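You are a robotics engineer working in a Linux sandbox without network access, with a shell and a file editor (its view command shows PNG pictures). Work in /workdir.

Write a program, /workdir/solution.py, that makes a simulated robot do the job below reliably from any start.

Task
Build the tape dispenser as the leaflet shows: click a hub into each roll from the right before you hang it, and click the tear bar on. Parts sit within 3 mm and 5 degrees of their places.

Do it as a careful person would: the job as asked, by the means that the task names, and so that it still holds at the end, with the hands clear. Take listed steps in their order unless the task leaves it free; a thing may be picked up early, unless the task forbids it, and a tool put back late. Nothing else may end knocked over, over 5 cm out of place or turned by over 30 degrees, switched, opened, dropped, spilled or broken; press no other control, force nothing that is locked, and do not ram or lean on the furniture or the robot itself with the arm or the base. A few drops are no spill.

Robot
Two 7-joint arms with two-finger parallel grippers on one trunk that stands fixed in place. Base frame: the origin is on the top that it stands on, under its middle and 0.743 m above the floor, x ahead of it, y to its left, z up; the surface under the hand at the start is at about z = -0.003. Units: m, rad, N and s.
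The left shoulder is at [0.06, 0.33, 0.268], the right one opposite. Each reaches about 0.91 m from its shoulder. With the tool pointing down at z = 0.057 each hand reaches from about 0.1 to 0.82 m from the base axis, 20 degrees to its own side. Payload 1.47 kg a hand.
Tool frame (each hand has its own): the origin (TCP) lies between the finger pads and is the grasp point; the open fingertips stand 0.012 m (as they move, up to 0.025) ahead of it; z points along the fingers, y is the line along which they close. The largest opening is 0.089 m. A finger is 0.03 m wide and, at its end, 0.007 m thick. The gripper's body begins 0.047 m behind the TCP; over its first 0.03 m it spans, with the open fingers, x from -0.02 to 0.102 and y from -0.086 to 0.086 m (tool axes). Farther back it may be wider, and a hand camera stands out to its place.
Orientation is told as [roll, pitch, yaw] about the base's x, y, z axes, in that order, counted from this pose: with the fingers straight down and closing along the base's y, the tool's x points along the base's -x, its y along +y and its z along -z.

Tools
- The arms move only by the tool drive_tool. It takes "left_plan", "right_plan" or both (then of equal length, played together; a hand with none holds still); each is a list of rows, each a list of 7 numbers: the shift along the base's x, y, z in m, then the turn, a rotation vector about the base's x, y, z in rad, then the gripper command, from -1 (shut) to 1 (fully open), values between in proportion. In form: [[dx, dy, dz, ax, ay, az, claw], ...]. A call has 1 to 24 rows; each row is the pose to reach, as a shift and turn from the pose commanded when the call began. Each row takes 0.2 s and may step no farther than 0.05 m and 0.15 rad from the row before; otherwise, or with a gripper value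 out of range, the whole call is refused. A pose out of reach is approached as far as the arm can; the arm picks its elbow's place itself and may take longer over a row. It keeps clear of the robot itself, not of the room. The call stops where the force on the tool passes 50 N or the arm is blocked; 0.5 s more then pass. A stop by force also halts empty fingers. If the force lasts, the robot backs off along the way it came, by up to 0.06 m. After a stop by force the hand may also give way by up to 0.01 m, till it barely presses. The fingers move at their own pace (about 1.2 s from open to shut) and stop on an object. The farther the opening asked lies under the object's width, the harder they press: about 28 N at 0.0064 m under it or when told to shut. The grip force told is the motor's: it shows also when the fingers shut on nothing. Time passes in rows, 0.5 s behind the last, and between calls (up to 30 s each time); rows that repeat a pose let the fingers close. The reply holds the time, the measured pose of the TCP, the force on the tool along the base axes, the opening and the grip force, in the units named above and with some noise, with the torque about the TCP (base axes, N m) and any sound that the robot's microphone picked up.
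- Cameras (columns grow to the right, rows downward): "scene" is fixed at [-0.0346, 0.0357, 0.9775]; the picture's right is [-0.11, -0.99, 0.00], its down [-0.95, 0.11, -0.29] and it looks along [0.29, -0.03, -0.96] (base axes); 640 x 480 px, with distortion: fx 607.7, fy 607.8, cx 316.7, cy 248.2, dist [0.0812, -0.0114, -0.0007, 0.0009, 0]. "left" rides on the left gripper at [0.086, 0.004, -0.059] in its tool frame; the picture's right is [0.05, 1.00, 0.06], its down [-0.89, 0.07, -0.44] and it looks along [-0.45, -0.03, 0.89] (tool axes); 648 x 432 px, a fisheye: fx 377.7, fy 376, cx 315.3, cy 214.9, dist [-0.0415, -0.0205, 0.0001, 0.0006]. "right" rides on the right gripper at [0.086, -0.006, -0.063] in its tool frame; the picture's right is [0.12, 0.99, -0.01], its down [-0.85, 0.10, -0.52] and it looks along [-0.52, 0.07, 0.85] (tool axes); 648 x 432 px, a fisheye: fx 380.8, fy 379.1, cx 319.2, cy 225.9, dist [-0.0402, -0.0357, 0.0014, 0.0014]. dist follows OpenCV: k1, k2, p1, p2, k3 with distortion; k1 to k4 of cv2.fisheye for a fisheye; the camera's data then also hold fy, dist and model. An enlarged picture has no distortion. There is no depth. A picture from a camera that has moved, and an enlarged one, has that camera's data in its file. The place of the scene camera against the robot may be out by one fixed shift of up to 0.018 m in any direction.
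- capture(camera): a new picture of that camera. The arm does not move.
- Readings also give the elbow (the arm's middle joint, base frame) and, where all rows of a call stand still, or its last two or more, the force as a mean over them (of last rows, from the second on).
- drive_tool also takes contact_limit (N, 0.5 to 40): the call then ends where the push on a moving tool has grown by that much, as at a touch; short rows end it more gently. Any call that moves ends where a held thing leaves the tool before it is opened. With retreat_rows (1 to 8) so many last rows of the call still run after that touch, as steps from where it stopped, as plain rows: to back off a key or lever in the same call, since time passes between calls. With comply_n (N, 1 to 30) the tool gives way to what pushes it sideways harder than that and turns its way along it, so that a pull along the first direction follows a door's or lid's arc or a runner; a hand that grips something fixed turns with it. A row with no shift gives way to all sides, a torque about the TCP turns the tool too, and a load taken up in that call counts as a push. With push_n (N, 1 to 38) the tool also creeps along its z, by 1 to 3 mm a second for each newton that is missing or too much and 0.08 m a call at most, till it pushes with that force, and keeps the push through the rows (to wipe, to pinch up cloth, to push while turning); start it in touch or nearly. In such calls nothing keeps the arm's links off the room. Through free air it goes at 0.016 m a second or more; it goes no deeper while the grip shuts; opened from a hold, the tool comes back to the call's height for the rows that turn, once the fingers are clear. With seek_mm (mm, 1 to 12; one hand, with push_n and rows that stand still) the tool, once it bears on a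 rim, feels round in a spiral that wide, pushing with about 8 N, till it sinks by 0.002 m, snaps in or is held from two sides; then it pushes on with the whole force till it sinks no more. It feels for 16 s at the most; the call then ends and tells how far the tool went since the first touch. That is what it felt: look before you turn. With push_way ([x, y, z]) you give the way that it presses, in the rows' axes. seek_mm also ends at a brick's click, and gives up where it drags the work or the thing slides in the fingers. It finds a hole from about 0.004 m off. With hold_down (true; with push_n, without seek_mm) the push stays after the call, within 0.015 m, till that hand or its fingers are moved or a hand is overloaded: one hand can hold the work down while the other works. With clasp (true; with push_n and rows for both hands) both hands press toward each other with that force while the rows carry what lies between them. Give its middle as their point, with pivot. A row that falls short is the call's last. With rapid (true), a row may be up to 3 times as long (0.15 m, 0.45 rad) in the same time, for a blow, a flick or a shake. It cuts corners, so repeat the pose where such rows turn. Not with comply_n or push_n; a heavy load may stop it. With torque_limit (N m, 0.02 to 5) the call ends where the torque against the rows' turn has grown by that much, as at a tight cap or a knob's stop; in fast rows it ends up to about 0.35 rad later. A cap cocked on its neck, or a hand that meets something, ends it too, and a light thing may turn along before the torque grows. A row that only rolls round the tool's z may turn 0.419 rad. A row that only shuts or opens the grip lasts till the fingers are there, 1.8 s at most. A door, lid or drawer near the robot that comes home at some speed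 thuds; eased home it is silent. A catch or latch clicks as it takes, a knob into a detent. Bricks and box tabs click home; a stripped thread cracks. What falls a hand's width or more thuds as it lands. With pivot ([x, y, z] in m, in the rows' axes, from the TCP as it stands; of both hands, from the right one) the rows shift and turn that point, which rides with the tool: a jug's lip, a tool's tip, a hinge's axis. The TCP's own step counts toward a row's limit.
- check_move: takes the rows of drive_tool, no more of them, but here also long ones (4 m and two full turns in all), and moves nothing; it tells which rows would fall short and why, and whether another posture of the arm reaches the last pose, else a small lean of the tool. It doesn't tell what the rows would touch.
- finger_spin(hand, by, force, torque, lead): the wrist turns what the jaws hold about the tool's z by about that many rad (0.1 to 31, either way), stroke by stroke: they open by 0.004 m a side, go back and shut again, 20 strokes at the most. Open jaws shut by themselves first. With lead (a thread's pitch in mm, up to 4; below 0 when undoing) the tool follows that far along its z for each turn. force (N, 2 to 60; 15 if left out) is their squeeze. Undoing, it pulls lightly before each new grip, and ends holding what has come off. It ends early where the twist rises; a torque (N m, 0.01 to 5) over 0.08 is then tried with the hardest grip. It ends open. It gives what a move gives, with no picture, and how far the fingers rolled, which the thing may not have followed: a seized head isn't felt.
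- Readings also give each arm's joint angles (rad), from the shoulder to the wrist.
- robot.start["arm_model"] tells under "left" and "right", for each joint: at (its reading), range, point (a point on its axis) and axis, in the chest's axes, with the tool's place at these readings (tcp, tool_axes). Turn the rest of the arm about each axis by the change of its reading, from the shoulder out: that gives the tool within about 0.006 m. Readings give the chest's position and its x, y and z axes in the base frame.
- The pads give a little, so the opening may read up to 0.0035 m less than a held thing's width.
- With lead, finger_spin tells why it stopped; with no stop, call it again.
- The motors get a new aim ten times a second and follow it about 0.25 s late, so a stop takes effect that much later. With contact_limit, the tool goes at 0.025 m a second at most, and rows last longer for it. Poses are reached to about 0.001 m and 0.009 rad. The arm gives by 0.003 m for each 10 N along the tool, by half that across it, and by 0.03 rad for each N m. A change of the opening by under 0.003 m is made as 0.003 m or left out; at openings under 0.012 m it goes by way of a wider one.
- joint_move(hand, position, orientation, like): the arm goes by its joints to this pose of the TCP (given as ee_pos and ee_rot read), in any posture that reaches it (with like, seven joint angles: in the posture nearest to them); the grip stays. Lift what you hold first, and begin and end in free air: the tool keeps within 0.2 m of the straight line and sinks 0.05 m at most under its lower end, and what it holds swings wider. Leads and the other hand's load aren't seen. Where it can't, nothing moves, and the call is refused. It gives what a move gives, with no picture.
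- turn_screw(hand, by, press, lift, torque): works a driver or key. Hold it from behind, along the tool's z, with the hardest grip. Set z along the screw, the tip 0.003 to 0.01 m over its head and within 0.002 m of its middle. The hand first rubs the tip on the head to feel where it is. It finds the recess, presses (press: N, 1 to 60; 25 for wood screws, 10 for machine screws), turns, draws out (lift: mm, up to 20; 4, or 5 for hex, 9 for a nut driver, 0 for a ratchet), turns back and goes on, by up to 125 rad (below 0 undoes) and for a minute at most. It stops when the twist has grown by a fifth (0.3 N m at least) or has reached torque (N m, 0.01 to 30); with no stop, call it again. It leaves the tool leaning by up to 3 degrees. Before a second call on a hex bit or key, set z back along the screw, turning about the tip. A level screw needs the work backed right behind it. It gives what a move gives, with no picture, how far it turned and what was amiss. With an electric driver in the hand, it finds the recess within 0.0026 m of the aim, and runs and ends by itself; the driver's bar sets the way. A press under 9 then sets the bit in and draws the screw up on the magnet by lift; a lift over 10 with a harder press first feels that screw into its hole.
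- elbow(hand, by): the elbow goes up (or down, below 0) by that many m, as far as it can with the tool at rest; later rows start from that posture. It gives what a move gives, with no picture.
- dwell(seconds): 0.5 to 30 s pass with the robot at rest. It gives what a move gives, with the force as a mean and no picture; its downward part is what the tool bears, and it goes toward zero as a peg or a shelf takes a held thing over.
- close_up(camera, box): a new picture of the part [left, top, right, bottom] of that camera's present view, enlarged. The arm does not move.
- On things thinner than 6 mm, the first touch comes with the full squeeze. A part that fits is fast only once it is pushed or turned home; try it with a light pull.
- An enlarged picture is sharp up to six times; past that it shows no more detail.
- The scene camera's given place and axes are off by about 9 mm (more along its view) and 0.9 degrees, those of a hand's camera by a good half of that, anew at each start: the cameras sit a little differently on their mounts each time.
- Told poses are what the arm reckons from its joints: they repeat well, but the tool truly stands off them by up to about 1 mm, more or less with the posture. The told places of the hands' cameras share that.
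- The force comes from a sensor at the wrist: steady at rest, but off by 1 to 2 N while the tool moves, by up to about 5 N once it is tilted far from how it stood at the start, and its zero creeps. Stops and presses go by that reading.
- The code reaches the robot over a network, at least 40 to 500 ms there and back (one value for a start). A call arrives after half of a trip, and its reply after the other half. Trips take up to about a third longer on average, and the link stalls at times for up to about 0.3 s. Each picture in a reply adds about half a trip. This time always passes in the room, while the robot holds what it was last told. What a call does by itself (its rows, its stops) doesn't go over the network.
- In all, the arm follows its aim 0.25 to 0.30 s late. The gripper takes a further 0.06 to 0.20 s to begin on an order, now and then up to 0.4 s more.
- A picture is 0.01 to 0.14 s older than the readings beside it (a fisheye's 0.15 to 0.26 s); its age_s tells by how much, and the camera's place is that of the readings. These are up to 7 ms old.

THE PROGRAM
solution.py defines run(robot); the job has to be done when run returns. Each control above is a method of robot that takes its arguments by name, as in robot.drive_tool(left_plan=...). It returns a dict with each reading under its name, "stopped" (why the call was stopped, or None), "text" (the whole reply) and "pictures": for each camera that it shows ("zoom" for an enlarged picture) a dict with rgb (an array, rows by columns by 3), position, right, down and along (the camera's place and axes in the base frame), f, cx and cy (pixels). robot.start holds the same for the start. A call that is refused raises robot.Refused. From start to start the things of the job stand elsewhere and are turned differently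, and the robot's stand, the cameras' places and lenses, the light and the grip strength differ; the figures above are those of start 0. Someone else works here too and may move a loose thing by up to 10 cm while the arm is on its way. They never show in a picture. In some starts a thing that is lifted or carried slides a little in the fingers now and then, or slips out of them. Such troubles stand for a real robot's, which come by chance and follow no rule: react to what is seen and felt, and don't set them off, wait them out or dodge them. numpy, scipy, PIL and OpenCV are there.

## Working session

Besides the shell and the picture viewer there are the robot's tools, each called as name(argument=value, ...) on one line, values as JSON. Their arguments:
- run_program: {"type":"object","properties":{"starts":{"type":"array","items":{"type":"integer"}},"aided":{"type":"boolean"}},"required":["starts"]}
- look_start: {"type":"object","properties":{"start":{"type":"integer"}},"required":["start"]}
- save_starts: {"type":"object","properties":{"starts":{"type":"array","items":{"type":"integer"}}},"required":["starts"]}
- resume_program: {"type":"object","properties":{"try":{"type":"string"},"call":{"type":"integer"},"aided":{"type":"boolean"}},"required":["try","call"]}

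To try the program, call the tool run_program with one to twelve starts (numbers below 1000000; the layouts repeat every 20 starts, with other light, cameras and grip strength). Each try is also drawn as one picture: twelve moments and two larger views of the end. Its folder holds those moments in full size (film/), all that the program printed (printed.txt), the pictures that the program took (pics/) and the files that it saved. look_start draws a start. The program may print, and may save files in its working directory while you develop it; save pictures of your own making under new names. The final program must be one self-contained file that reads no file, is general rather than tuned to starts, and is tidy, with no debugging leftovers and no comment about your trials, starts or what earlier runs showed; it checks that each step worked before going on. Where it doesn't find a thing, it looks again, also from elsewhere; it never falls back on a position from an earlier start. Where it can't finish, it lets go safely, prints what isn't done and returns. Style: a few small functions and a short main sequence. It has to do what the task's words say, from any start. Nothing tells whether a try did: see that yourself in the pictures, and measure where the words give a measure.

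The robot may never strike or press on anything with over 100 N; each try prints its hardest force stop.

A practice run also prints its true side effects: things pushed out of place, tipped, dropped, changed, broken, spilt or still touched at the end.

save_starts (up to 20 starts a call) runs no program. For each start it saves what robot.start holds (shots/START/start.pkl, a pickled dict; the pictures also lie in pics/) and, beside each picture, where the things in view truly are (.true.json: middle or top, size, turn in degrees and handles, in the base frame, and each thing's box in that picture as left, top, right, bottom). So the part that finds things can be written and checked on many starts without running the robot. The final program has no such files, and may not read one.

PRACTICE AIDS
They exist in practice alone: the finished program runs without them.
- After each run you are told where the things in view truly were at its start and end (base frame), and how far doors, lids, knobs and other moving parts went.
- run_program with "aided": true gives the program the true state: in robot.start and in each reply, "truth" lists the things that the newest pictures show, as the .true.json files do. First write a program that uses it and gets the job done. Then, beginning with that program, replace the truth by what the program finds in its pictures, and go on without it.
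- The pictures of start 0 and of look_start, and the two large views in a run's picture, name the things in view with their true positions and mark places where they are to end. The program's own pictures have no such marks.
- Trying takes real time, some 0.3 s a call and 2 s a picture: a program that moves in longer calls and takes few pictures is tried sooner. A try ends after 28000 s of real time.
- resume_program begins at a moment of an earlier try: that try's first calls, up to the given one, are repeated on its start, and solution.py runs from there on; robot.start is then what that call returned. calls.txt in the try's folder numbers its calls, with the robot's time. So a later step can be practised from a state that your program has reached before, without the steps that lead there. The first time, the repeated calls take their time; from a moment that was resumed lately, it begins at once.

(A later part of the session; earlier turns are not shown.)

```bash
cd /workdir; cat src/3_hand.py src/5_planning.py
```

```text
# ---------------------------------------------------------------- moving

class Hand:
    def __init__(self, robot, name):
        self.robot, self.name = robot, name
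        self.side = 1 if name == "left" else -1
        self.reply = robot.start
        self.aim, self.claw = self.pose, 1.0   # what it was last told
        self.mate = None                       # the other hand
        self.snapped = False
        model = robot.start["arm_model"][name]
        shoulder, elbow, wrist = np.array(model["point"])[[1, 3, 4]]
        self.shoulder = shoulder + robot.start["chest position"]
        self.bones = norm(elbow - shoulder), norm(wrist - elbow)
        self.crank = (wrist - model["tcp"]) @ self.pose[:3, :3]
        self.lens = robot.start["pictures"][name]
        self.told_mount = self.mount = inv(self.pose) @ camera_pose(self.lens)
        self.balance = 1.0

    def read(self, reading):
        return np.array(self.reply[f"{self.name}_{reading}"])

    @property
    def pose(self):
        return pose(self.read("ee_pos"), Rotation.from_euler("xyz", self.read("ee_rot")).as_matrix() @ DOWN)

    @property
    def opening(self):
        return float(self.read("width"))

    def arm(self, tool):
        """Elbow, wrist and the last joint's angle at this pose, with the elbow at its highest."""
        (upper, fore), elbow = self.bones, self.shoulder + 0.3 * Z
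        for _ in range(3):
            back = direction((elbow - tool[:3, 3]) @ tool[:3, :2])
            wrist = apply(tool, np.append(back * norm(self.crank[:2]), self.crank[2]))
            stretch, line = norm(wrist - self.shoulder), direction(wrist - self.shoulder)
            along = np.clip((stretch ** 2 + upper ** 2 - fore ** 2) / (2 * stretch), -upper, upper)
            elbow = self.shoulder + along * line + np.sqrt(upper ** 2 - along ** 2) * direction(Z - line[2] * line)
        return elbow, wrist, self.side * np.arctan2(-back[1], -back[0])

    def spine(self, tool):
        """Points along the forearm and the hand."""
        elbow, wrist, _ = self.arm(tool)
        return np.vstack([np.linspace(elbow, wrist, 4), apply(tool, np.linspace(0, -0.3 * Z, 4))])

    def strain(self, tool):
        """A cost for poses that lean far, or come near the joints' stops or one of the shoulders."""
        _, wrist, roll = self.arm(tool)
        stretch = norm(wrist - self.shoulder)
        if abs(roll) > 2.95 or not 0.115 < stretch < 0.64:
            return np.inf
        shoulders = np.array([self.shoulder, self.mate.shoulder])
        gaps = cdist(shoulders[:, :2], apply(tool, gripper(89).corners)[:, :2]).min(1)
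        return (1 + tool[2, 2] + 4 * excess(abs(roll), 2.6) + 30 * excess(abs(stretch - 0.375), 0.23)
                + 40 * excess(np.array([0.11, 0.15]), gaps).sum())

    def route(self, goals, step, angle):
        """Poses along straight legs through the goals, turning the way that the wrist allows."""
        def unwound(tool, about):
            lean, yaw = lean_and_yaw(tool)
            return np.r_[tool[:3, 3], lean, about + wrap(yaw - about)]

        start, poses = unwound(self.aim, self.side * (pi + self.read("joint angles")[6])), []
        for goal in goals:
            leg = unwound(goal, start[6]) - start
            if norm(leg[:2]) > 0.08 or abs(leg[6]) > 0.3:
                leg = unwound(goal, self.side * (pi + self.arm(goal)[2])) - start
            count = int(max(norm(leg[:3]) / step, (norm(leg[3:6]) + abs(leg[6])) / angle)) + 1
            for now in np.linspace(start, start + leg, count + 1)[1:]:
                poses.append(pose(now[:3], turn(now[3:6]) @ turn(Z * now[6]) @ DOWN))
            start = start + leg
        return poses

    def plan(self, poses):
        return {f"{self.name}_plan": [np.r_[(goal - self.aim)[:3, 3], rotvec(goal[:3, :3] @ self.aim[:3, :3].T),
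                                            self.claw].tolist() for goal in poses]}

    def drive(self, poses, **options):
        """One call; False if it ended early."""
        self.reply = self.mate.reply = self.robot.drive_tool(**self.plan(poses), **options)
        self.snapped |= any(sound in str(self.reply.get("heard")) for sound in ("snap", "click"))
        arrived = not self.reply["stopped"] and "out of reach" not in self.reply["text"]
        self.aim = poses[-1] if arrived else self.pose
        return arrived

    def move(self, *goals, step=0.04, **options):
        """Drives through the goals; False if something stopped the hand."""
        poses = self.route(goals, step, 0.135) + [goals[-1]]
        return all(self.drive(poses[first:first + 24], **options) for first in range(0, len(poses), 24))

    def go(self, *goals, **options):
        """A move through free air, which has to arrive."""
        if not self.move(*goals, **options):
            raise Setback(f"the {self.name} hand did not arrive: {self.reply['stopped'] or 'out of reach'}")
        if norm((self.pose - self.aim)[:3, 3]) > 0.003 and norm(self.read("ft_force")) < 4:
            self.aim = self.pose

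    def sweep(self, goals):
        """A long move, with halts to lift the elbow, which would otherwise wander out sideways."""
        poses = self.route(goals, 0.04, 0.135) + [goals[-1]]
        for first in range(0, len(poses), 14):
            if not self.drive(poses[first:first + 14]):
                raise Setback(f"the {self.name} hand did not arrive: {self.reply['stopped'] or 'out of reach'}")
            self.lift_elbow()

    def lift_elbow(self):
        for _ in range(3):
            if norm(self.read("elbow") - self.arm(self.pose)[0]) > 0.07:
                self.reply = self.robot.elbow(hand=self.name, by=0.3)

    def settle(self, goal):
        """Comes to the goal exactly. The arm ignores very small moves, so each try takes a run-up."""
        for _ in range(4):
            self.go(goal @ pose(-0.003 * Z, turn(0.03 * Z)), goal)
            self.aim = self.pose
            miss = inv(goal) @ self.pose
            if norm(miss[:3, 3]) < 0.6 * MM and norm(rotvec(miss[:3, :3])) < 0.007:
                break

    def jaws(self, opening):
        self.claw = float(np.clip(2 * opening / WIDE_OPEN - 1, -1, 1))
        self.drive([self.aim] * 3)

    def photo(self, target=None, radius=None):
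        """An enlarged picture of all that the camera sees, or of a ball round the target."""
        height, width = self.lens["rgb"].shape[:2]
        middle, half = np.array([width, height]) / 2, 0.41 * width
        if target is not None:
            way = apply(inv(self.pose @ self.mount), target)
            angles = direction(way[:2]) * np.arctan2(norm(way[:2]), way[2])
            middle = np.clip(self.lens["f"] * angles + (self.lens["cx"], self.lens["cy"]), 20, 2 * middle - 20)
            half = min(half, self.lens["f"] * np.arctan(radius / norm(way)))
        box = np.clip(np.r_[middle - half, middle + half], 0, [width, height] * 2).astype(int).tolist()
        return View(self.robot.close_up(camera=self.name, box=box)["pictures"]["zoom"], self)

    def portrait(self, part):
        return self.photo(part.pose[:3, 3], part.kind.shape.radius + 0.02)


# ---------------------------------------------------------------- planning moves

GAZE = turn(Y * -0.4) @ Z   # in the tool frame: where a camera sees best, past its fingers


def cheapest(options):
    return min((option[0] for option in options), default=np.inf)


class Planner(Bench):
    """Chooses poses that suit the arms, and ways to them that keep clear of everything."""

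    def __init__(self, robot):
        super().__init__(robot)
        self.tried = []   # poses chosen in the present step
        self.parks = {}

    def crowding(self, hand, tool):
        """A cost for coming near the wall behind the leaflet, or the furniture at either side."""
        spine = apply(inv(self.room), hand.spine(tool))
        return 40 * (excess(abs(spine[0, 1]), 0.49) / 2 + excess(abs(spine[:, 1]).max(), 0.53)
                     + excess(spine[:, 0].max(), 0.03))

    def clearance(self, tool, opening, *but):
        """How near a gripper at this pose comes to the table, the trays' rims and the things."""
        body = gripper(round(opening / MM)).points
        points = apply(tool, body)
        floor = self.table + np.where(body[:, 2] > -0.03, 0, 0.037)
        return min((points[:, 2] - floor).min(),
                   *(thing.kind.shape.distance(apply(inv(thing.sized()), points)) - 0.012 * (thing is self.leaflet)
                     for thing in self.known(*but)))

    def cost(self, hand, tool, opening, *but):
        """How awkward it is to work at this pose, and to come down to it."""
        if tool[2, 2] > -0.6 or hand.strain(tool) == np.inf:
            return np.inf
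        clearance = self.clearance(tool, opening, *but) / MM
        return (max(hand.strain(each) + self.crowding(hand, each) for each in (tool, raised(tool, 0.12)))
                + 0.5 * abs(tool[2, 1]) + 0.1 * excess(4, clearance) + 2 * excess(0.5, clearance))

    def aloft(self, hand, tool):
        """The pose over this one at which the hand and its load clear all that is on the table."""
        load = [apply(part.sized(part.local), part.kind.shape.corners) for part in self.carried_by(hand)]
        corners = np.vstack([gripper(round(hand.opening / MM)).corners, *load])
        return raised(tool, excess(self.table + 0.135, apply(tool, corners)[:, 2].min()))

    def way(self, hand, goal):
        return [self.aloft(hand, hand.aim), self.aloft(hand, goal), goal]

    def vantage(self, hand, target, penalty=lambda tool: 0, height=0.3):
        """An easy pose, at this height over the table, from which the hand sees the target."""
        def facing(x, y, yaw):
            upright = pose((x, hand.side * y, self.table + height), turn(Z * yaw) @ DOWN)
            lean = swing(upright[:3, :3] @ GAZE, target - (upright @ hand.mount)[:3, 3])
            return pose(upright[:3, 3], turn(0.8 * lean) @ upright[:3, :3])

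        def cost(tool):
            seen = apply(inv(tool), target) - hand.mount[:3, 3]
            return (hand.strain(tool) + self.crowding(hand, tool) + 2 * norm(seen) + 0.1 * norm(tool - hand.aim)
                    + 3 * excess(norm(swing(seen, GAZE)), 0.2) + 40 * excess((inv(self.room) @ tool)[0, 3], -0.08)
                    + penalty(tool))

        places = grid(span(0.16, 0.05) + 0.34, span(0.36, 0.07) + 0.22, np.arange(8) * pi / 4)
        return min((facing(*place) for place in places), key=cost)

    def park(self, hand, work, always=False):
        """Takes a hand to its own side, looking at the base, if it is in the way of the other's work."""
        swept = np.vstack([hand.mate.spine(tool) for tool in hand.mate.route(work, 0.1, 0.6)])

        def intrusion(tool, margin=0.25):
            aside = hand.side * (inv(self.room) @ tool)[1, 3]
            return 15 * excess(margin, cdist(hand.spine(tool), swept).min(1)).sum() + 10 * excess(margin - 0.07, aside)

        if intrusion(hand.aim, 0.22) or always and norm(hand.aim - self.parks.get(hand, 0)) > 0.05:
            self.parks[hand] = self.vantage(hand, self.base.pose[:3, 3] + 0.04 * Z, intrusion, 0.22)
            hand.sweep(self.way(hand, self.parks[hand]))

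    def travel(self, hand, goal, then=(), watched=False):
        self.park(hand.mate, [*self.way(hand, goal), *then], watched)
        hand.sweep(self.way(hand, goal))

    def choose(self, options):
        """The best of the options (cost, pose, ...); poses that were tried in vain count as worse."""
        cost, tool, *rest = min(options, default=(np.inf, None), key=lambda option: option[0] + 0.25 * sum(
            norm(option[1] - earlier) < 0.04 for earlier in self.tried) ** 2)
        if cost > 15:
            raise Setback("no hand gets there")
        note("chose", cost, tool[:3, 3], *lean_and_yaw(tool))
        self.tried.append(tool)
        return tool, *rest

    def seatings(self, hand, part, hold, opening, seat):
        """Options for setting a part into a seat, with the tool at the pose hold in the part's frame."""
        return [(self.cost(hand, alike @ hold, opening, part), alike @ hold, alike) for alike in part.alikes(seat)]

    def takings(self, hand, part, seat=None):
        """Options for taking a part up, each with the cost of bringing it to its seat afterwards."""
        if part.carrier is not None:
            return [(0,)] * (part.carrier is hand)
        options = []
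        for grip in part.kind.grips + part.kind.passing_grips:
            hold, opening = grip.tool(part.scale), grip.opening(part.scale)
            cost = grip.cost + 8 * excess(-hand.side * (inv(self.room) @ part.pose)[1, 3], 0.05)
            if all((alike @ hold)[2, 2] > -0.6 for alike in part.alikes()):
                continue
            if grip in part.kind.passing_grips:
                cost += 2 + cheapest(self.passings(hand, part, hold, grip.width * self.unit, seat))
            elif seat is not None:
                cost += cheapest(self.seatings(hand, part, hold, opening, seat))
            for alike in part.alikes():
                tool = alike @ hold
                options.append((cost + self.cost(hand, tool, opening, part) + 2.5 * abs(tool[2, 1]), tool, hand, part, grip))
        return options

    def passings(self, hand, part, hold, width, seat):
        """Options (cost, grip) for the other hand to take over a part from this hand's hold."""
        options = []
        for grip in part.kind.grips:
            other, opening = grip.tool(part.scale), grip.opening(part.scale)
            gap = gripper(round(width / MM) + 4).distance(apply(inv(hold) @ other, gripper(round(opening / MM)).points))
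            options.append((grip.cost + 0.5 * excess(8, gap / MM)
                            + cheapest(self.seatings(hand.mate, part, other, opening, seat)), grip))
        return options

    def meet(self, part, other, penalty=lambda place: 0):
        """Holds a part out over the table's middle, with the other tool at this pose in its frame."""
        hand, own = part.carrier, inv(part.local)
        down, leftward = direction(own[:3, 2] + other[:3, 2]), direction(other[:3, 2] - own[:3, 2]) * hand.side
        level = np.array([np.cross(down, leftward), leftward, -down])

        def cost(place):
            held = self.carried_by(hand) + self.carried_by(hand.mate)
            return penalty(place) + sum(
                max(each.strain(tool), each.strain(tool @ BACK)) + self.crowding(each, tool @ BACK)
                + 100 * excess(0.008, self.clearance(tool, WIDE_OPEN, *held))
                for each, tool in ((hand, place @ own), (hand.mate, place @ other)))

        places = [pose((x, self.base.pose[1, 3] + y, self.table + 0.21), turn(Z * yaw) @ turn(Y * pitch) @ level)
                  for x, y, pitch, yaw in grid((0.36, 0.3, 0.42), (0, -0.06, 0.06), span(0.85, 0.4), (0, 0.3, -0.3))]
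        place, = self.choose([(cost(place), place) for place in places])
        self.travel(hand, place @ own @ BACK)
        hand.mate.sweep(self.way(hand.mate, place @ other @ BACK))
        hand.go(place @ own)
        hand.mate.go(place @ other, step=0.02)

    def withdraw(self):
        """Takes the hands away from each other and up from the table."""
        close = norm((self.left.aim - self.right.aim)[:3, 3]) < 0.16
        for hand in self.hands:
            if close or hand.aim[2, 3] < 0.12 and not self.carried_by(hand):
                hand.move(hand.aim @ BACK, step=0.02)
        for hand in self.hands:
            if norm(self.aloft(hand, hand.aim) - hand.aim) > 0.005:
                hand.move(self.aloft(hand, hand.aim))
```

```bash
cd /workdir; cat src/2_vision.py src/4_bench.py
```

```text
# ---------------------------------------------------------------- seeing

def colour_mask(image, colour):
    hue, saturation, value = cv2.split(cv2.cvtColor(image, cv2.COLOR_RGB2HSV))
    usual = np.median(value)
    if colour == "red":
        return ((hue > 325) | (hue < 22)) & (saturation > 0.42) & (value > 12)
    if colour == "blue":
        return (hue > 195) & (hue < 250) & (saturation > 0.35) & (value > 25)
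    if colour == "yellow":
        return (hue > 42) & (hue < 85) & (saturation > 0.4) & (value > 35)
    if colour == "black":
        return value < 0.45 * usual
    if colour == "dark":
        return (value < 1.5 * usual) & ((saturation < 0.4) | (value < 30))
    return (saturation < 0.4) & (value > usual * (1.0 if colour == "pale" else 0.6))


class View:
    """An enlarged picture of a hand camera, with the hand's state when it was taken."""

    def __init__(self, picture, hand):
        self.image = cv2.GaussianBlur(np.float32(picture["rgb"]), (0, 0), 0.9)
        self.focal = picture["f"]
        self.centre = np.array([picture["cx"], picture["cy"]]) - 0.5
        self.size = np.array(self.image.shape[1::-1])
        self.hand = hand
        self.tool = camera_pose(picture) @ inv(hand.told_mount)
        self.grippers = [apply(each.pose, gripper(round(each.opening / MM)).triangles)
                         for each in (hand, hand.mate)]
        self.masks = {}

    @property
    def from_world(self):
        return inv(self.tool @ self.hand.mount)

    def pixels(self, points):
        return points[..., :2] / np.maximum(points[..., 2:], 0.002) * self.focal + self.centre

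    def cells(self, pixels):
        cells = np.clip(pixels + 0.5, 0, self.size - 1).astype(int)
        return cells[..., 1], cells[..., 0]

    def mask(self, colour):
        if colour not in self.masks:
            self.masks[colour] = colour_mask(self.image * self.hand.balance, colour)
        return self.masks[colour]

    def blind(self):
        """Where the hand itself fills the picture, and the picture's border."""
        blind = np.pad(np.zeros(self.size[::-1] - 2, np.uint8), 1, constant_values=1)
        for triangle in apply(self.from_world, np.vstack(self.grippers)):
            if triangle[:, 2].min() > 0.025:
                cv2.fillConvexPoly(blind, np.int32(self.pixels(triangle)), 1)
        return blind > 0

    def borders(self, colour):
        """For 16 outward directions: how far each pixel is from an edge with the colour inside."""
        bright = np.sqrt(self.image * 255)
        du, dv = (cv2.Sobel(bright, cv2.CV_32F, *order) for order in ((1, 0), (0, 1)))
        rows, columns = np.nonzero(cv2.Canny(np.uint8(bright), 18, 36, L2gradient=True))
        du, dv = du[rows, columns], dv[rows, columns]
        angle = np.arctan2(2 * (du * dv).sum(1), (du * du - dv * dv).sum(1)) / 2
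        maps = []
        for way in np.arange(16) * pi / 8:
            inside = self.cells(np.c_[columns - 2.5 * np.cos(way), rows - 2.5 * np.sin(way)])
            chosen = (abs(np.sin(angle - way)) < 0.35) & self.mask(colour)[inside]
            blank = np.ones(self.image.shape[:2], np.uint8)
            blank[rows[chosen], columns[chosen]] = 0
            maps.append(np.minimum(cv2.distanceTransform(blank, cv2.DIST_L2, 3), 1000))
        return np.array(maps)

    def edges_near(self, pixels, normals, reach):
        """Offset along each normal to the likeliest edge, and how clear that edge is."""
        steps = np.arange(-int(reach) - 2, int(reach) + 3)
        lines = pixels[:, None] + steps[:, None] * normals[:, None]
        sideways = (normals[:, ::-1] * (1, -1))[:, None]
        profile = sum(cv2.remap(self.image, np.float32(lines + side * sideways), None, cv2.INTER_LINEAR,
                                borderMode=cv2.BORDER_REPLICATE) for side in (-2, 0, 2)) / 3
        slope = norm(profile[:, 2:] - profile[:, :-2], axis=2)
        before, here, after = slope[:, :-2], slope[:, 1:-1], slope[:, 2:]
        contrast = here ** 2 / (profile[:, 2:-2].mean(2) + 10)
        clarity = ((here >= before) & (here > after) & (contrast > 0.1)) * contrast / (contrast + 1)
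        best = np.arange(len(pixels)), (clarity * np.exp(-(steps[2:-2] / reach) ** 2)).argmax(1)
        fraction = 0.5 * (before - after)[best] / np.minimum((before - 2 * here + after)[best], -1e-6)
        return steps[2:-2][best[1]] + np.clip(fraction, -1, 1), clarity[best]


def camera_pose(picture):
    axes = np.c_[picture["right"], picture["down"], picture["along"]]
    return pose(picture["position"], turn(rotvec(axes)))


def hidden(points, triangles):
    """Which points lie behind one of the triangles, all in the camera's frame."""
    facing = inv(triangles[np.linalg.det(triangles) < -1e-13]).transpose(0, 2, 1)
    shares = (np.float32(facing).reshape(-1, 3) @ np.float32(points).T).reshape(len(facing), 3, -1)
    return ((shares.min(1) > 0) & (shares.sum(1) > 1.004)).any(0)


def outline(view, shape, to_camera, screens=None):
    """Which of a shape's edge points face the camera, their pixels and normals, and which of them
    lie on its rim. With screens (triangles), only those that the picture really shows."""
    eye = shape.points - inv(to_camera)[:3, 3]
    left, right = (np.einsum("ij,ij->i", normals, eye) < 0 for normals in (shape.left, shape.right))
    chosen = np.flatnonzero((left != right) | (left & shape.sharp))
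    if screens is not None:
        points = apply(to_camera, shape.points[chosen])
        inside = (abs(view.pixels(points) - view.size / 2) < view.size / 2 - 5).all(1)
        chosen = chosen[inside & ~hidden(points, np.vstack([apply(to_camera, shape.triangles), screens]))]
    points = shape.points[chosen]
    pixels = view.pixels(apply(to_camera, points))
    ways = view.pixels(apply(to_camera, points + MM * shape.ways[chosen])) - pixels
    normals = ways[:, ::-1] * (-1, 1) / (norm(ways, axis=1, keepdims=True) + 1e-12)
    return chosen, pixels, normals * np.where(left[chosen], 1, -1)[:, None], (left != right)[chosen]


class Guess:
    """A pose to be refined, and how far its shift, turn and size may be off."""

    def __init__(self, first, shift, angle, size=()):
        self.first = first
        self.spread = np.r_[np.ones(3) * shift, np.ones(3) * angle, size] + 1e-7
        self.change = np.zeros(len(self.spread))

    def pose(self, extra=0):
        change = self.change + extra
        return pose(self.first[:3, 3] + change[:3],
                    turn(change[3:6]) @ self.first[:3, :3] * (1 + change[6:].sum()))


@dataclass
class Sight:
    """A thing in one picture, with the guesses that lead from its frame to the camera's."""
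    view: View
    kind: Kind
    camera: Guess
    place: Guess
    offset: np.ndarray    # where it sits on what is placed
    screens: np.ndarray   # triangles that may hide it

    def to_camera(self, extra=None):
        camera, place = (0, 0) if extra is None else (extra[:6], extra[6:])
        return self.camera.pose(camera) @ self.place.pose(place) @ self.offset

    def equations(self, reach):
        """Linear equations for the changes of the guesses that lay the thing on the edges seen."""
        view, now, count = self.view, self.to_camera(), 6 + len(self.place.change)
        chosen, pixels, normals, _ = outline(view, self.kind.shape, now, self.screens)
        points = self.kind.shape.points[chosen]
        if not len(points):
            return np.zeros((0, count)), np.zeros(0), np.zeros(0), 1
        reach = np.clip(reach * view.focal / norm(now[:3, 3]), 2.5, 30)
        slopes = [((view.pixels(apply(self.to_camera(extra), points)) - pixels) * normals).sum(1) * 1e6
                  for extra in np.eye(count) * 1e-6]
        return np.array(slopes).T, *view.edges_near(pixels, normals, reach), reach / 4

    def support(self):
        """How many points of the thing's rim the picture bears out, and how many should show."""
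        view, shape, to_camera = self.view, self.kind.shape, self.to_camera()
        chosen, pixels, normals, rim = outline(view, shape, to_camera, self.screens)
        chosen, pixels, normals = chosen[rim], pixels[rim], normals[rim]
        if not rim.any():
            return 0, 0
        tolerance = max(1.0, 0.8 * MM * view.focal / norm(to_camera[:3, 3]))
        offsets, clarity = view.edges_near(pixels, normals, 2 + 1.5 * tolerance)
        coloured = view.mask(self.kind.colour)[view.cells(pixels - 2.5 * normals)] | shape.trim[chosen]
        hits = (abs(offsets) < tolerance) * (clarity > 0.15) * (0.3 + 0.7 * coloured)
        return worth(normals) @ hits * len(hits), len(hits)


def refine(sights, reach=4 * MM):
    """Changes the guesses so that the things lie on the pictures' edges; gives each sight's support."""
    guesses = list(dict.fromkeys(guess for sight in sights for guess in (sight.camera, sight.place)))
    stiffness = np.concatenate([guess.spread for guess in guesses]) ** -2
    ends = np.cumsum([len(guess.spread) for guess in guesses])
    slots = dict(zip(guesses, np.split(np.arange(ends[-1]), ends)))
    for share in (1, 0.7, 0.45, 0.3, 0.2, 0.15):
        equations = [sight.equations(reach * share) for sight in sights]
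        step = np.zeros(len(stiffness))
        for _ in range(6):
            matrix = np.diag(stiffness)
            pull = -stiffness * np.concatenate([guess.change for guess in guesses])
            for sight, (slopes, offsets, clarity, tolerance) in zip(sights, equations):
                own = np.r_[slots[sight.camera], slots[sight.place]]
                weighted = slopes.T * clarity / (1 + ((offsets - slopes @ step[own]) / tolerance) ** 2) ** 2
                matrix[np.ix_(own, own)] += weighted @ slopes
                pull[own] += weighted @ offsets
            step = np.linalg.solve(matrix, pull)
        for guess in guesses:
            guess.change += step[slots[guess]]
    return np.array([sight.support() for sight in sights])


def worth(normals):
    """Weights for points of a rim that give a long part's short ends their due."""
    weights = 1 / len(normals) + (normals @ inv(normals.T @ normals + 5 * np.eye(2)) * normals).sum(1)
    return weights / weights.sum()


def agreement(counts):
    borne_out, expected = np.reshape(counts, (-1, 2)).sum(0)
    return borne_out / (expected + 10)


def search(views, kind, turns, spots, step, count):
    """The best distinct poses of a thing, with their scores, among all turns at all spots."""
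    maps = [np.where(view.blind(), np.float32(-1), view.borders(kind.colour)) for view in views]
    if np.ptp(spots[:, 0]) > 0.1:
        spots = spots[sum(votes(view, distances, spots) for view, distances in zip(views, maps)) > 0]
    tiles = np.floor(spots[:, :2] / 0.15) @ (1, 100)
    found, best = [], []
    for axes, tile in product(turns, np.unique(tiles)):
        places = spots[tiles == tile]
        tally = np.zeros((2, len(places)))
        for view, distances in zip(views, maps):
            if len(places):
                tally += rim_hits(view, distances, kind.shape, axes, places, step)
                alive = tally[0] > 0.3 * tally[1] - 0.12
                places, tally = places[alive], tally[:, alive]
        scores = tally[0] / (tally[1] + 0.5)
        found += [(scores[k], places[k], axes) for k in np.argsort(-scores)[:30]]
    for score, place, axes in sorted(found, key=lambda item: -item[0]):
        if len(best) < count and not any(norm(place - other[:3, 3]) < 3 * step
                                         and norm(axes - other[:3, :3]) < 0.7 for _, other in best):
            best.append((score, pose(place, axes)))
    return best


def votes(view, distances, spots):
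    """For a spot in view: 1 if an edge of the right colour is near, else -2."""
    points = apply(view.from_world, spots)
    away = distances.min(0)[view.cells(view.pixels(points))]
    return (away >= 0) * np.where(away < 0.028 * view.focal / abs(points[:, 2]), 1, -2)


def rim_hits(view, distances, shape, axes, places, step):
    """For each place: the share of the shape's rim that lies on edges, and the share in view."""
    middle, from_world = places.mean(0), view.from_world
    to_camera = from_world @ pose(middle, axes)
    chosen, _, normals, rim = outline(view, shape, to_camera)
    some = np.flatnonzero(rim & ~shape.trim[chosen])
    some = some[np.searchsorted(np.cumsum(worth(normals[some])), np.linspace(0.01, 0.99, 48))]
    ways = np.rint(np.arctan2(normals[some, 1], normals[some, 0]) * 8 / pi).astype(int) % 16
    x, y, z = (np.float32(apply(to_camera, shape.points[chosen[some]])).T[:, :, None]
               + np.float32(from_world[:3, :3] @ (places - middle).T)[:, None])
    zoom = np.float32(view.focal) / np.maximum(z, 0.002)
    columns, rows = (np.clip(value * zoom + float(centre + 0.5), 0, int(size - 1)).astype(int)
                     for value, centre, size in zip((x, y), view.centre, view.size))
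    away = distances[ways[:, None], rows, columns]
    hits = np.maximum(1 - away / np.maximum(4, 2 * step * zoom), 0)
    return np.array([(hits * (away >= 0)).mean(0), (away >= 0).mean(0)])


def calibrate(hand, views):
    """Finds the camera's colour cast and, from the open fingers, how it really sits on its hand."""
    colours = np.vstack([view.image[::4, ::4].reshape(-1, 3) for view in views])
    white = colours[colours.min(1) > np.percentile(colours.min(1), 85)].mean(0)
    hand.balance = white.mean() / white
    merged = copy(views[0])
    merged.image = np.max([view.image for view in views], 0)
    merged.tool, merged.masks, merged.grippers = np.eye(4), {}, [np.zeros((0, 3, 3))]
    shifts = grid(*[span(0.018, 0.0015)] * 3)
    results = []
    for _, trial in search([merged], FINGERTIPS, [np.eye(3)], shifts, 0.0015, 4):
        camera, guess = Guess(inv(hand.mount), 0, 0), Guess(trial, 0.005, 0.01)
        screens = apply(camera.first @ trial, FINGER_ROOTS.triangles)
        for chosen, reach in (([merged], 4 * MM), (views, 1.5 * MM)):
            counts = refine([Sight(view, FINGERTIPS, camera, guess, pose(), screens) for view in chosen], reach)
        results.append((agreement(counts), guess.pose()))
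    score, fingers = max(results, key=lambda result: result[0])
    note("calibrate", hand.name, [r[0] for r in results], fingers[:3, 3] * 1000, rotvec(fingers[:3, :3]) * 1000, hand.balance)
    if score < 0.7:
        raise Setback(f"the {hand.name} camera does not show its fingers")
    hand.mount = inv(fingers @ pose(axes=turn(Y * 0.003))) @ hand.mount


# ---------------------------------------------------------------- knowing where things are

FOUND = 0.58   # share of a part's rim that the pictures must bear out


class Bench:
    """The hands, and where the things on the table were last seen."""

    def __init__(self, robot):
        self.hands = self.left, self.right = Hand(robot, "left"), Hand(robot, "right")
        self.left.mate, self.right.mate = self.right, self.left
        self.base, self.leaflet = Part(BASE), Part(LEAFLET)
        self.parts = [Part(kind) for kind in [PLATE] * len(SLOTS) + [BAR, ROLLER, YELLOW, SILVER, HUB, HUB]]
        self.room = None   # a frame under the leaflet, behind the base: x to the wall, y to the left

    @property
    def unit(self):
        """The length of a nominal millimetre in this kit."""
        return MM * self.base.scale

    @property
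    def table(self):
        return self.room[2, 3]

    def known(self, *but):
        return [part for part in [self.base, self.leaflet, *self.parts]
                if part.local is not None and part not in but]

    def carried_by(self, carrier):
        return [part for part in self.parts if part.carrier is carrier]

    def spare(self, kind):
        return [part for part in self.parts if part.kind is kind and part.carrier is not self.base]

    def guess(self, part, place=None):
        if part is self.base:
            return Guess(part.sized(place), (0.004, 0.004, 0.0005), (0.001, 0.001, 0.1))
        return Guess(part.sized(place), 0.004, 0.1)

    def fit(self, guesses, views, slack=0, reach=4 * MM):
        """Refines guesses for parts, with all that they carry; gives each one's support in each picture.
        The last picture's camera keeps its place but for the slack, so the fit holds for that arm."""
        sights, members = [], {rider: part for part in guesses for rider in self.carried_by(part)}
        members.update({part: part for part in guesses})
        for view in views:
            doubt = slack if view is views[-1] else MM
            camera = Guess(view.from_world, doubt, 2 * doubt)
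            for member, part in members.items():
                others = [apply(thing.sized(), thing.kind.shape.triangles) for thing in self.known(member)]
                offset = pose() if member is part else inv(part.sized()) @ member.sized()
                sights.append(Sight(view, member.kind, camera, guesses[part], offset,
                                    apply(camera.first, np.vstack(view.grippers + others))))
        return dict(zip(members, refine(sights, reach).reshape(len(views), -1, 2).transpose(1, 0, 2)))

    def best_fit(self, part, guesses, views, **options):
        """The score and pose of the guess that does best."""
        fits = [(agreement(sum(self.fit({part: guess}, views, **options).values())), guess.pose()) for guess in guesses]
        note("fits", part.name, [fit[0] for fit in fits])
        return max(fits, key=lambda fit: fit[0], default=(0, None))

    def confirm(self, part, views):
        """Whether the part is still about where it was; if so, its pose is brought up to date."""
        guess = self.guess(part)
        counts = sum(self.fit({part: guess}, views, reach=5 * MM).values())
        note("confirm", part.name, [agreement(c) for c in counts], counts[:, 1], guess.change * 1000)
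        if agreement(counts[-1] if counts[-1, 1] > 60 else counts) < 0.9 * FOUND:
            return False
        part.update(guess.pose())
        return True

    def compare(self, parts, views):
        """Fits parts all at once, which tells how they stand to each other though the cameras are off."""
        guesses = {part: self.guess(part) for part in parts}
        counts = self.fit(guesses, views, 0.5 * MM, 3 * MM)
        note("compare", *[[[agreement(c) for c in counts[p]], counts[p][:, 1], (g.change * 1000).round(1)] for p, g in guesses.items()])
        for part, guess in guesses.items():
            part.update(guess.pose())
        return counts

    def spots(self, middle, reach, step, height):
        """Places on the table round a middle, in front of the leaflet."""
        spots = grid(span(reach[0], step) + middle[0], span(reach[1], step) + middle[1], [height])
        local = apply(inv(self.leaflet.pose), spots)
        return spots[(local[:, 2] > 0) | (abs(local[:, 0]) > 0.21)]

    def vacant(self, place, kind):
        return all(norm(place[:3, 3] - part.pose[:3, 3]) > (0.012 if kind is PLATE else 0.025)
                   for part in self.known(self.base))

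    def find(self, kind, views, middle, reach, floor=4):
        """Searches for the missing parts of a kind, in their cradles or lying on this floor."""
        missing, found = [part for part in self.spare(kind) if part.pose is None], []
        if not missing:
            return
        for up, level in [(up, floor) for up in kind.ups] + [(Z, height) for height in kind.cradles]:
            rest = turn(swing(up, Z)) * self.base.scale
            height = self.table + level * self.unit - (kind.shape.corners @ rest[2]).min()
            circle = 0.01 if kind.round and up[0] == 1 else pi if kind.reversible and up[2] == 1 else 2 * pi
            turns = [turn(Z * yaw) @ rest for yaw in np.arange(0, circle, 0.0055 / kind.shape.radius)]
            found += search(views, kind, turns, self.spots(middle, reach, 0.0035, height), 0.0035, 14)
        trials = [rigid(trial) for _, trial in sorted(found, key=lambda item: -item[0])]
        for part in missing:
            guesses = [self.guess(part, trial) for trial in trials if self.vacant(trial, kind)]
            score, place = self.best_fit(part, guesses[:8], views)
            if score > FOUND and self.vacant(place, kind):
                part.put(rigid(place))
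                note("found", part.name, place[:3, 3], place[2, :3])

    def find_large(self, part, views, turns, spots, step, angle, size=()):
        """Searches for the base or the leaflet; gives its pose, which includes its size."""
        trials = search(views, part.kind, turns, spots, step, 6)
        guesses = [Guess(trial, 0.006, angle, size) for _, trial in trials]
        score, place = self.best_fit(part, guesses, views, reach=2 * step)
        if score < FOUND:
            raise Setback(f"the {part.name} is not to be seen")
        return place

    def find_leaflet(self, views):
        turns = [turn(Z * (yaw - pi / 2)) @ turn(X * pi / 3) for yaw in span(0.8, 0.04)]
        spots = grid(span(0.17, 0.008) + 0.57, span(0.35, 0.008), [0.127])
        self.leaflet.put(self.find_large(self.leaflet, views, turns, spots, 0.008, (0.005, 0.005, 0.03)))

    def find_base(self, views, yaws, scales, size=()):
        turns = [turn(Z * yaw) * scale for yaw in yaws for scale in scales]
        spots = self.spots((0.3, 0), (0.22, 0.3), 0.006, 0.015)
        return self.find_large(self.base, views, turns, spots, 0.006, (0.001, 0.001, 0.05), size)

    def measure_kit(self, views, first):
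        """Takes the kit's size, the table's height and the room's frame from the base."""
        guess = Guess(first, 0.005, (0.001, 0.001, 0.05), 0.02)
        score, place = self.best_fit(self.base, [guess], views, reach=6 * MM)
        if score < FOUND:
            raise Setback("the base cannot be measured")
        for part in [self.base, *self.parts]:
            part.scale = norm(place[:3, 0])
        self.base.put(rigid(place))
        room = pose(self.leaflet.pose[:3, 3], turn(swing(Y, self.leaflet.pose[:3, 0] * (-1, -1, 0))))
        self.room = room @ pose(apply(inv(room) @ place, -BASE_HEIGHT * MM * Z) * (0, 1, 1))

    def read_leaflet(self, views):
        """The rolls' kinds from left to right, as the leaflet's view from above shows them."""
        patch = grid(span(0.012, 0.002), span(0.016, 0.002) - 0.065, [0])
        left, right = (max(view.mask("yellow")[view.cells(view.pixels(
            apply(view.from_world @ self.leaflet.pose, patch + X * x)))].mean() for view in views)
            for x in (0.128, 0.172))
        note("leaflet", left, right)
        if abs(left - right) < 0.15:
            raise Setback("the leaflet cannot be read")
        return (YELLOW, SILVER) if left > right else (SILVER, YELLOW)
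```

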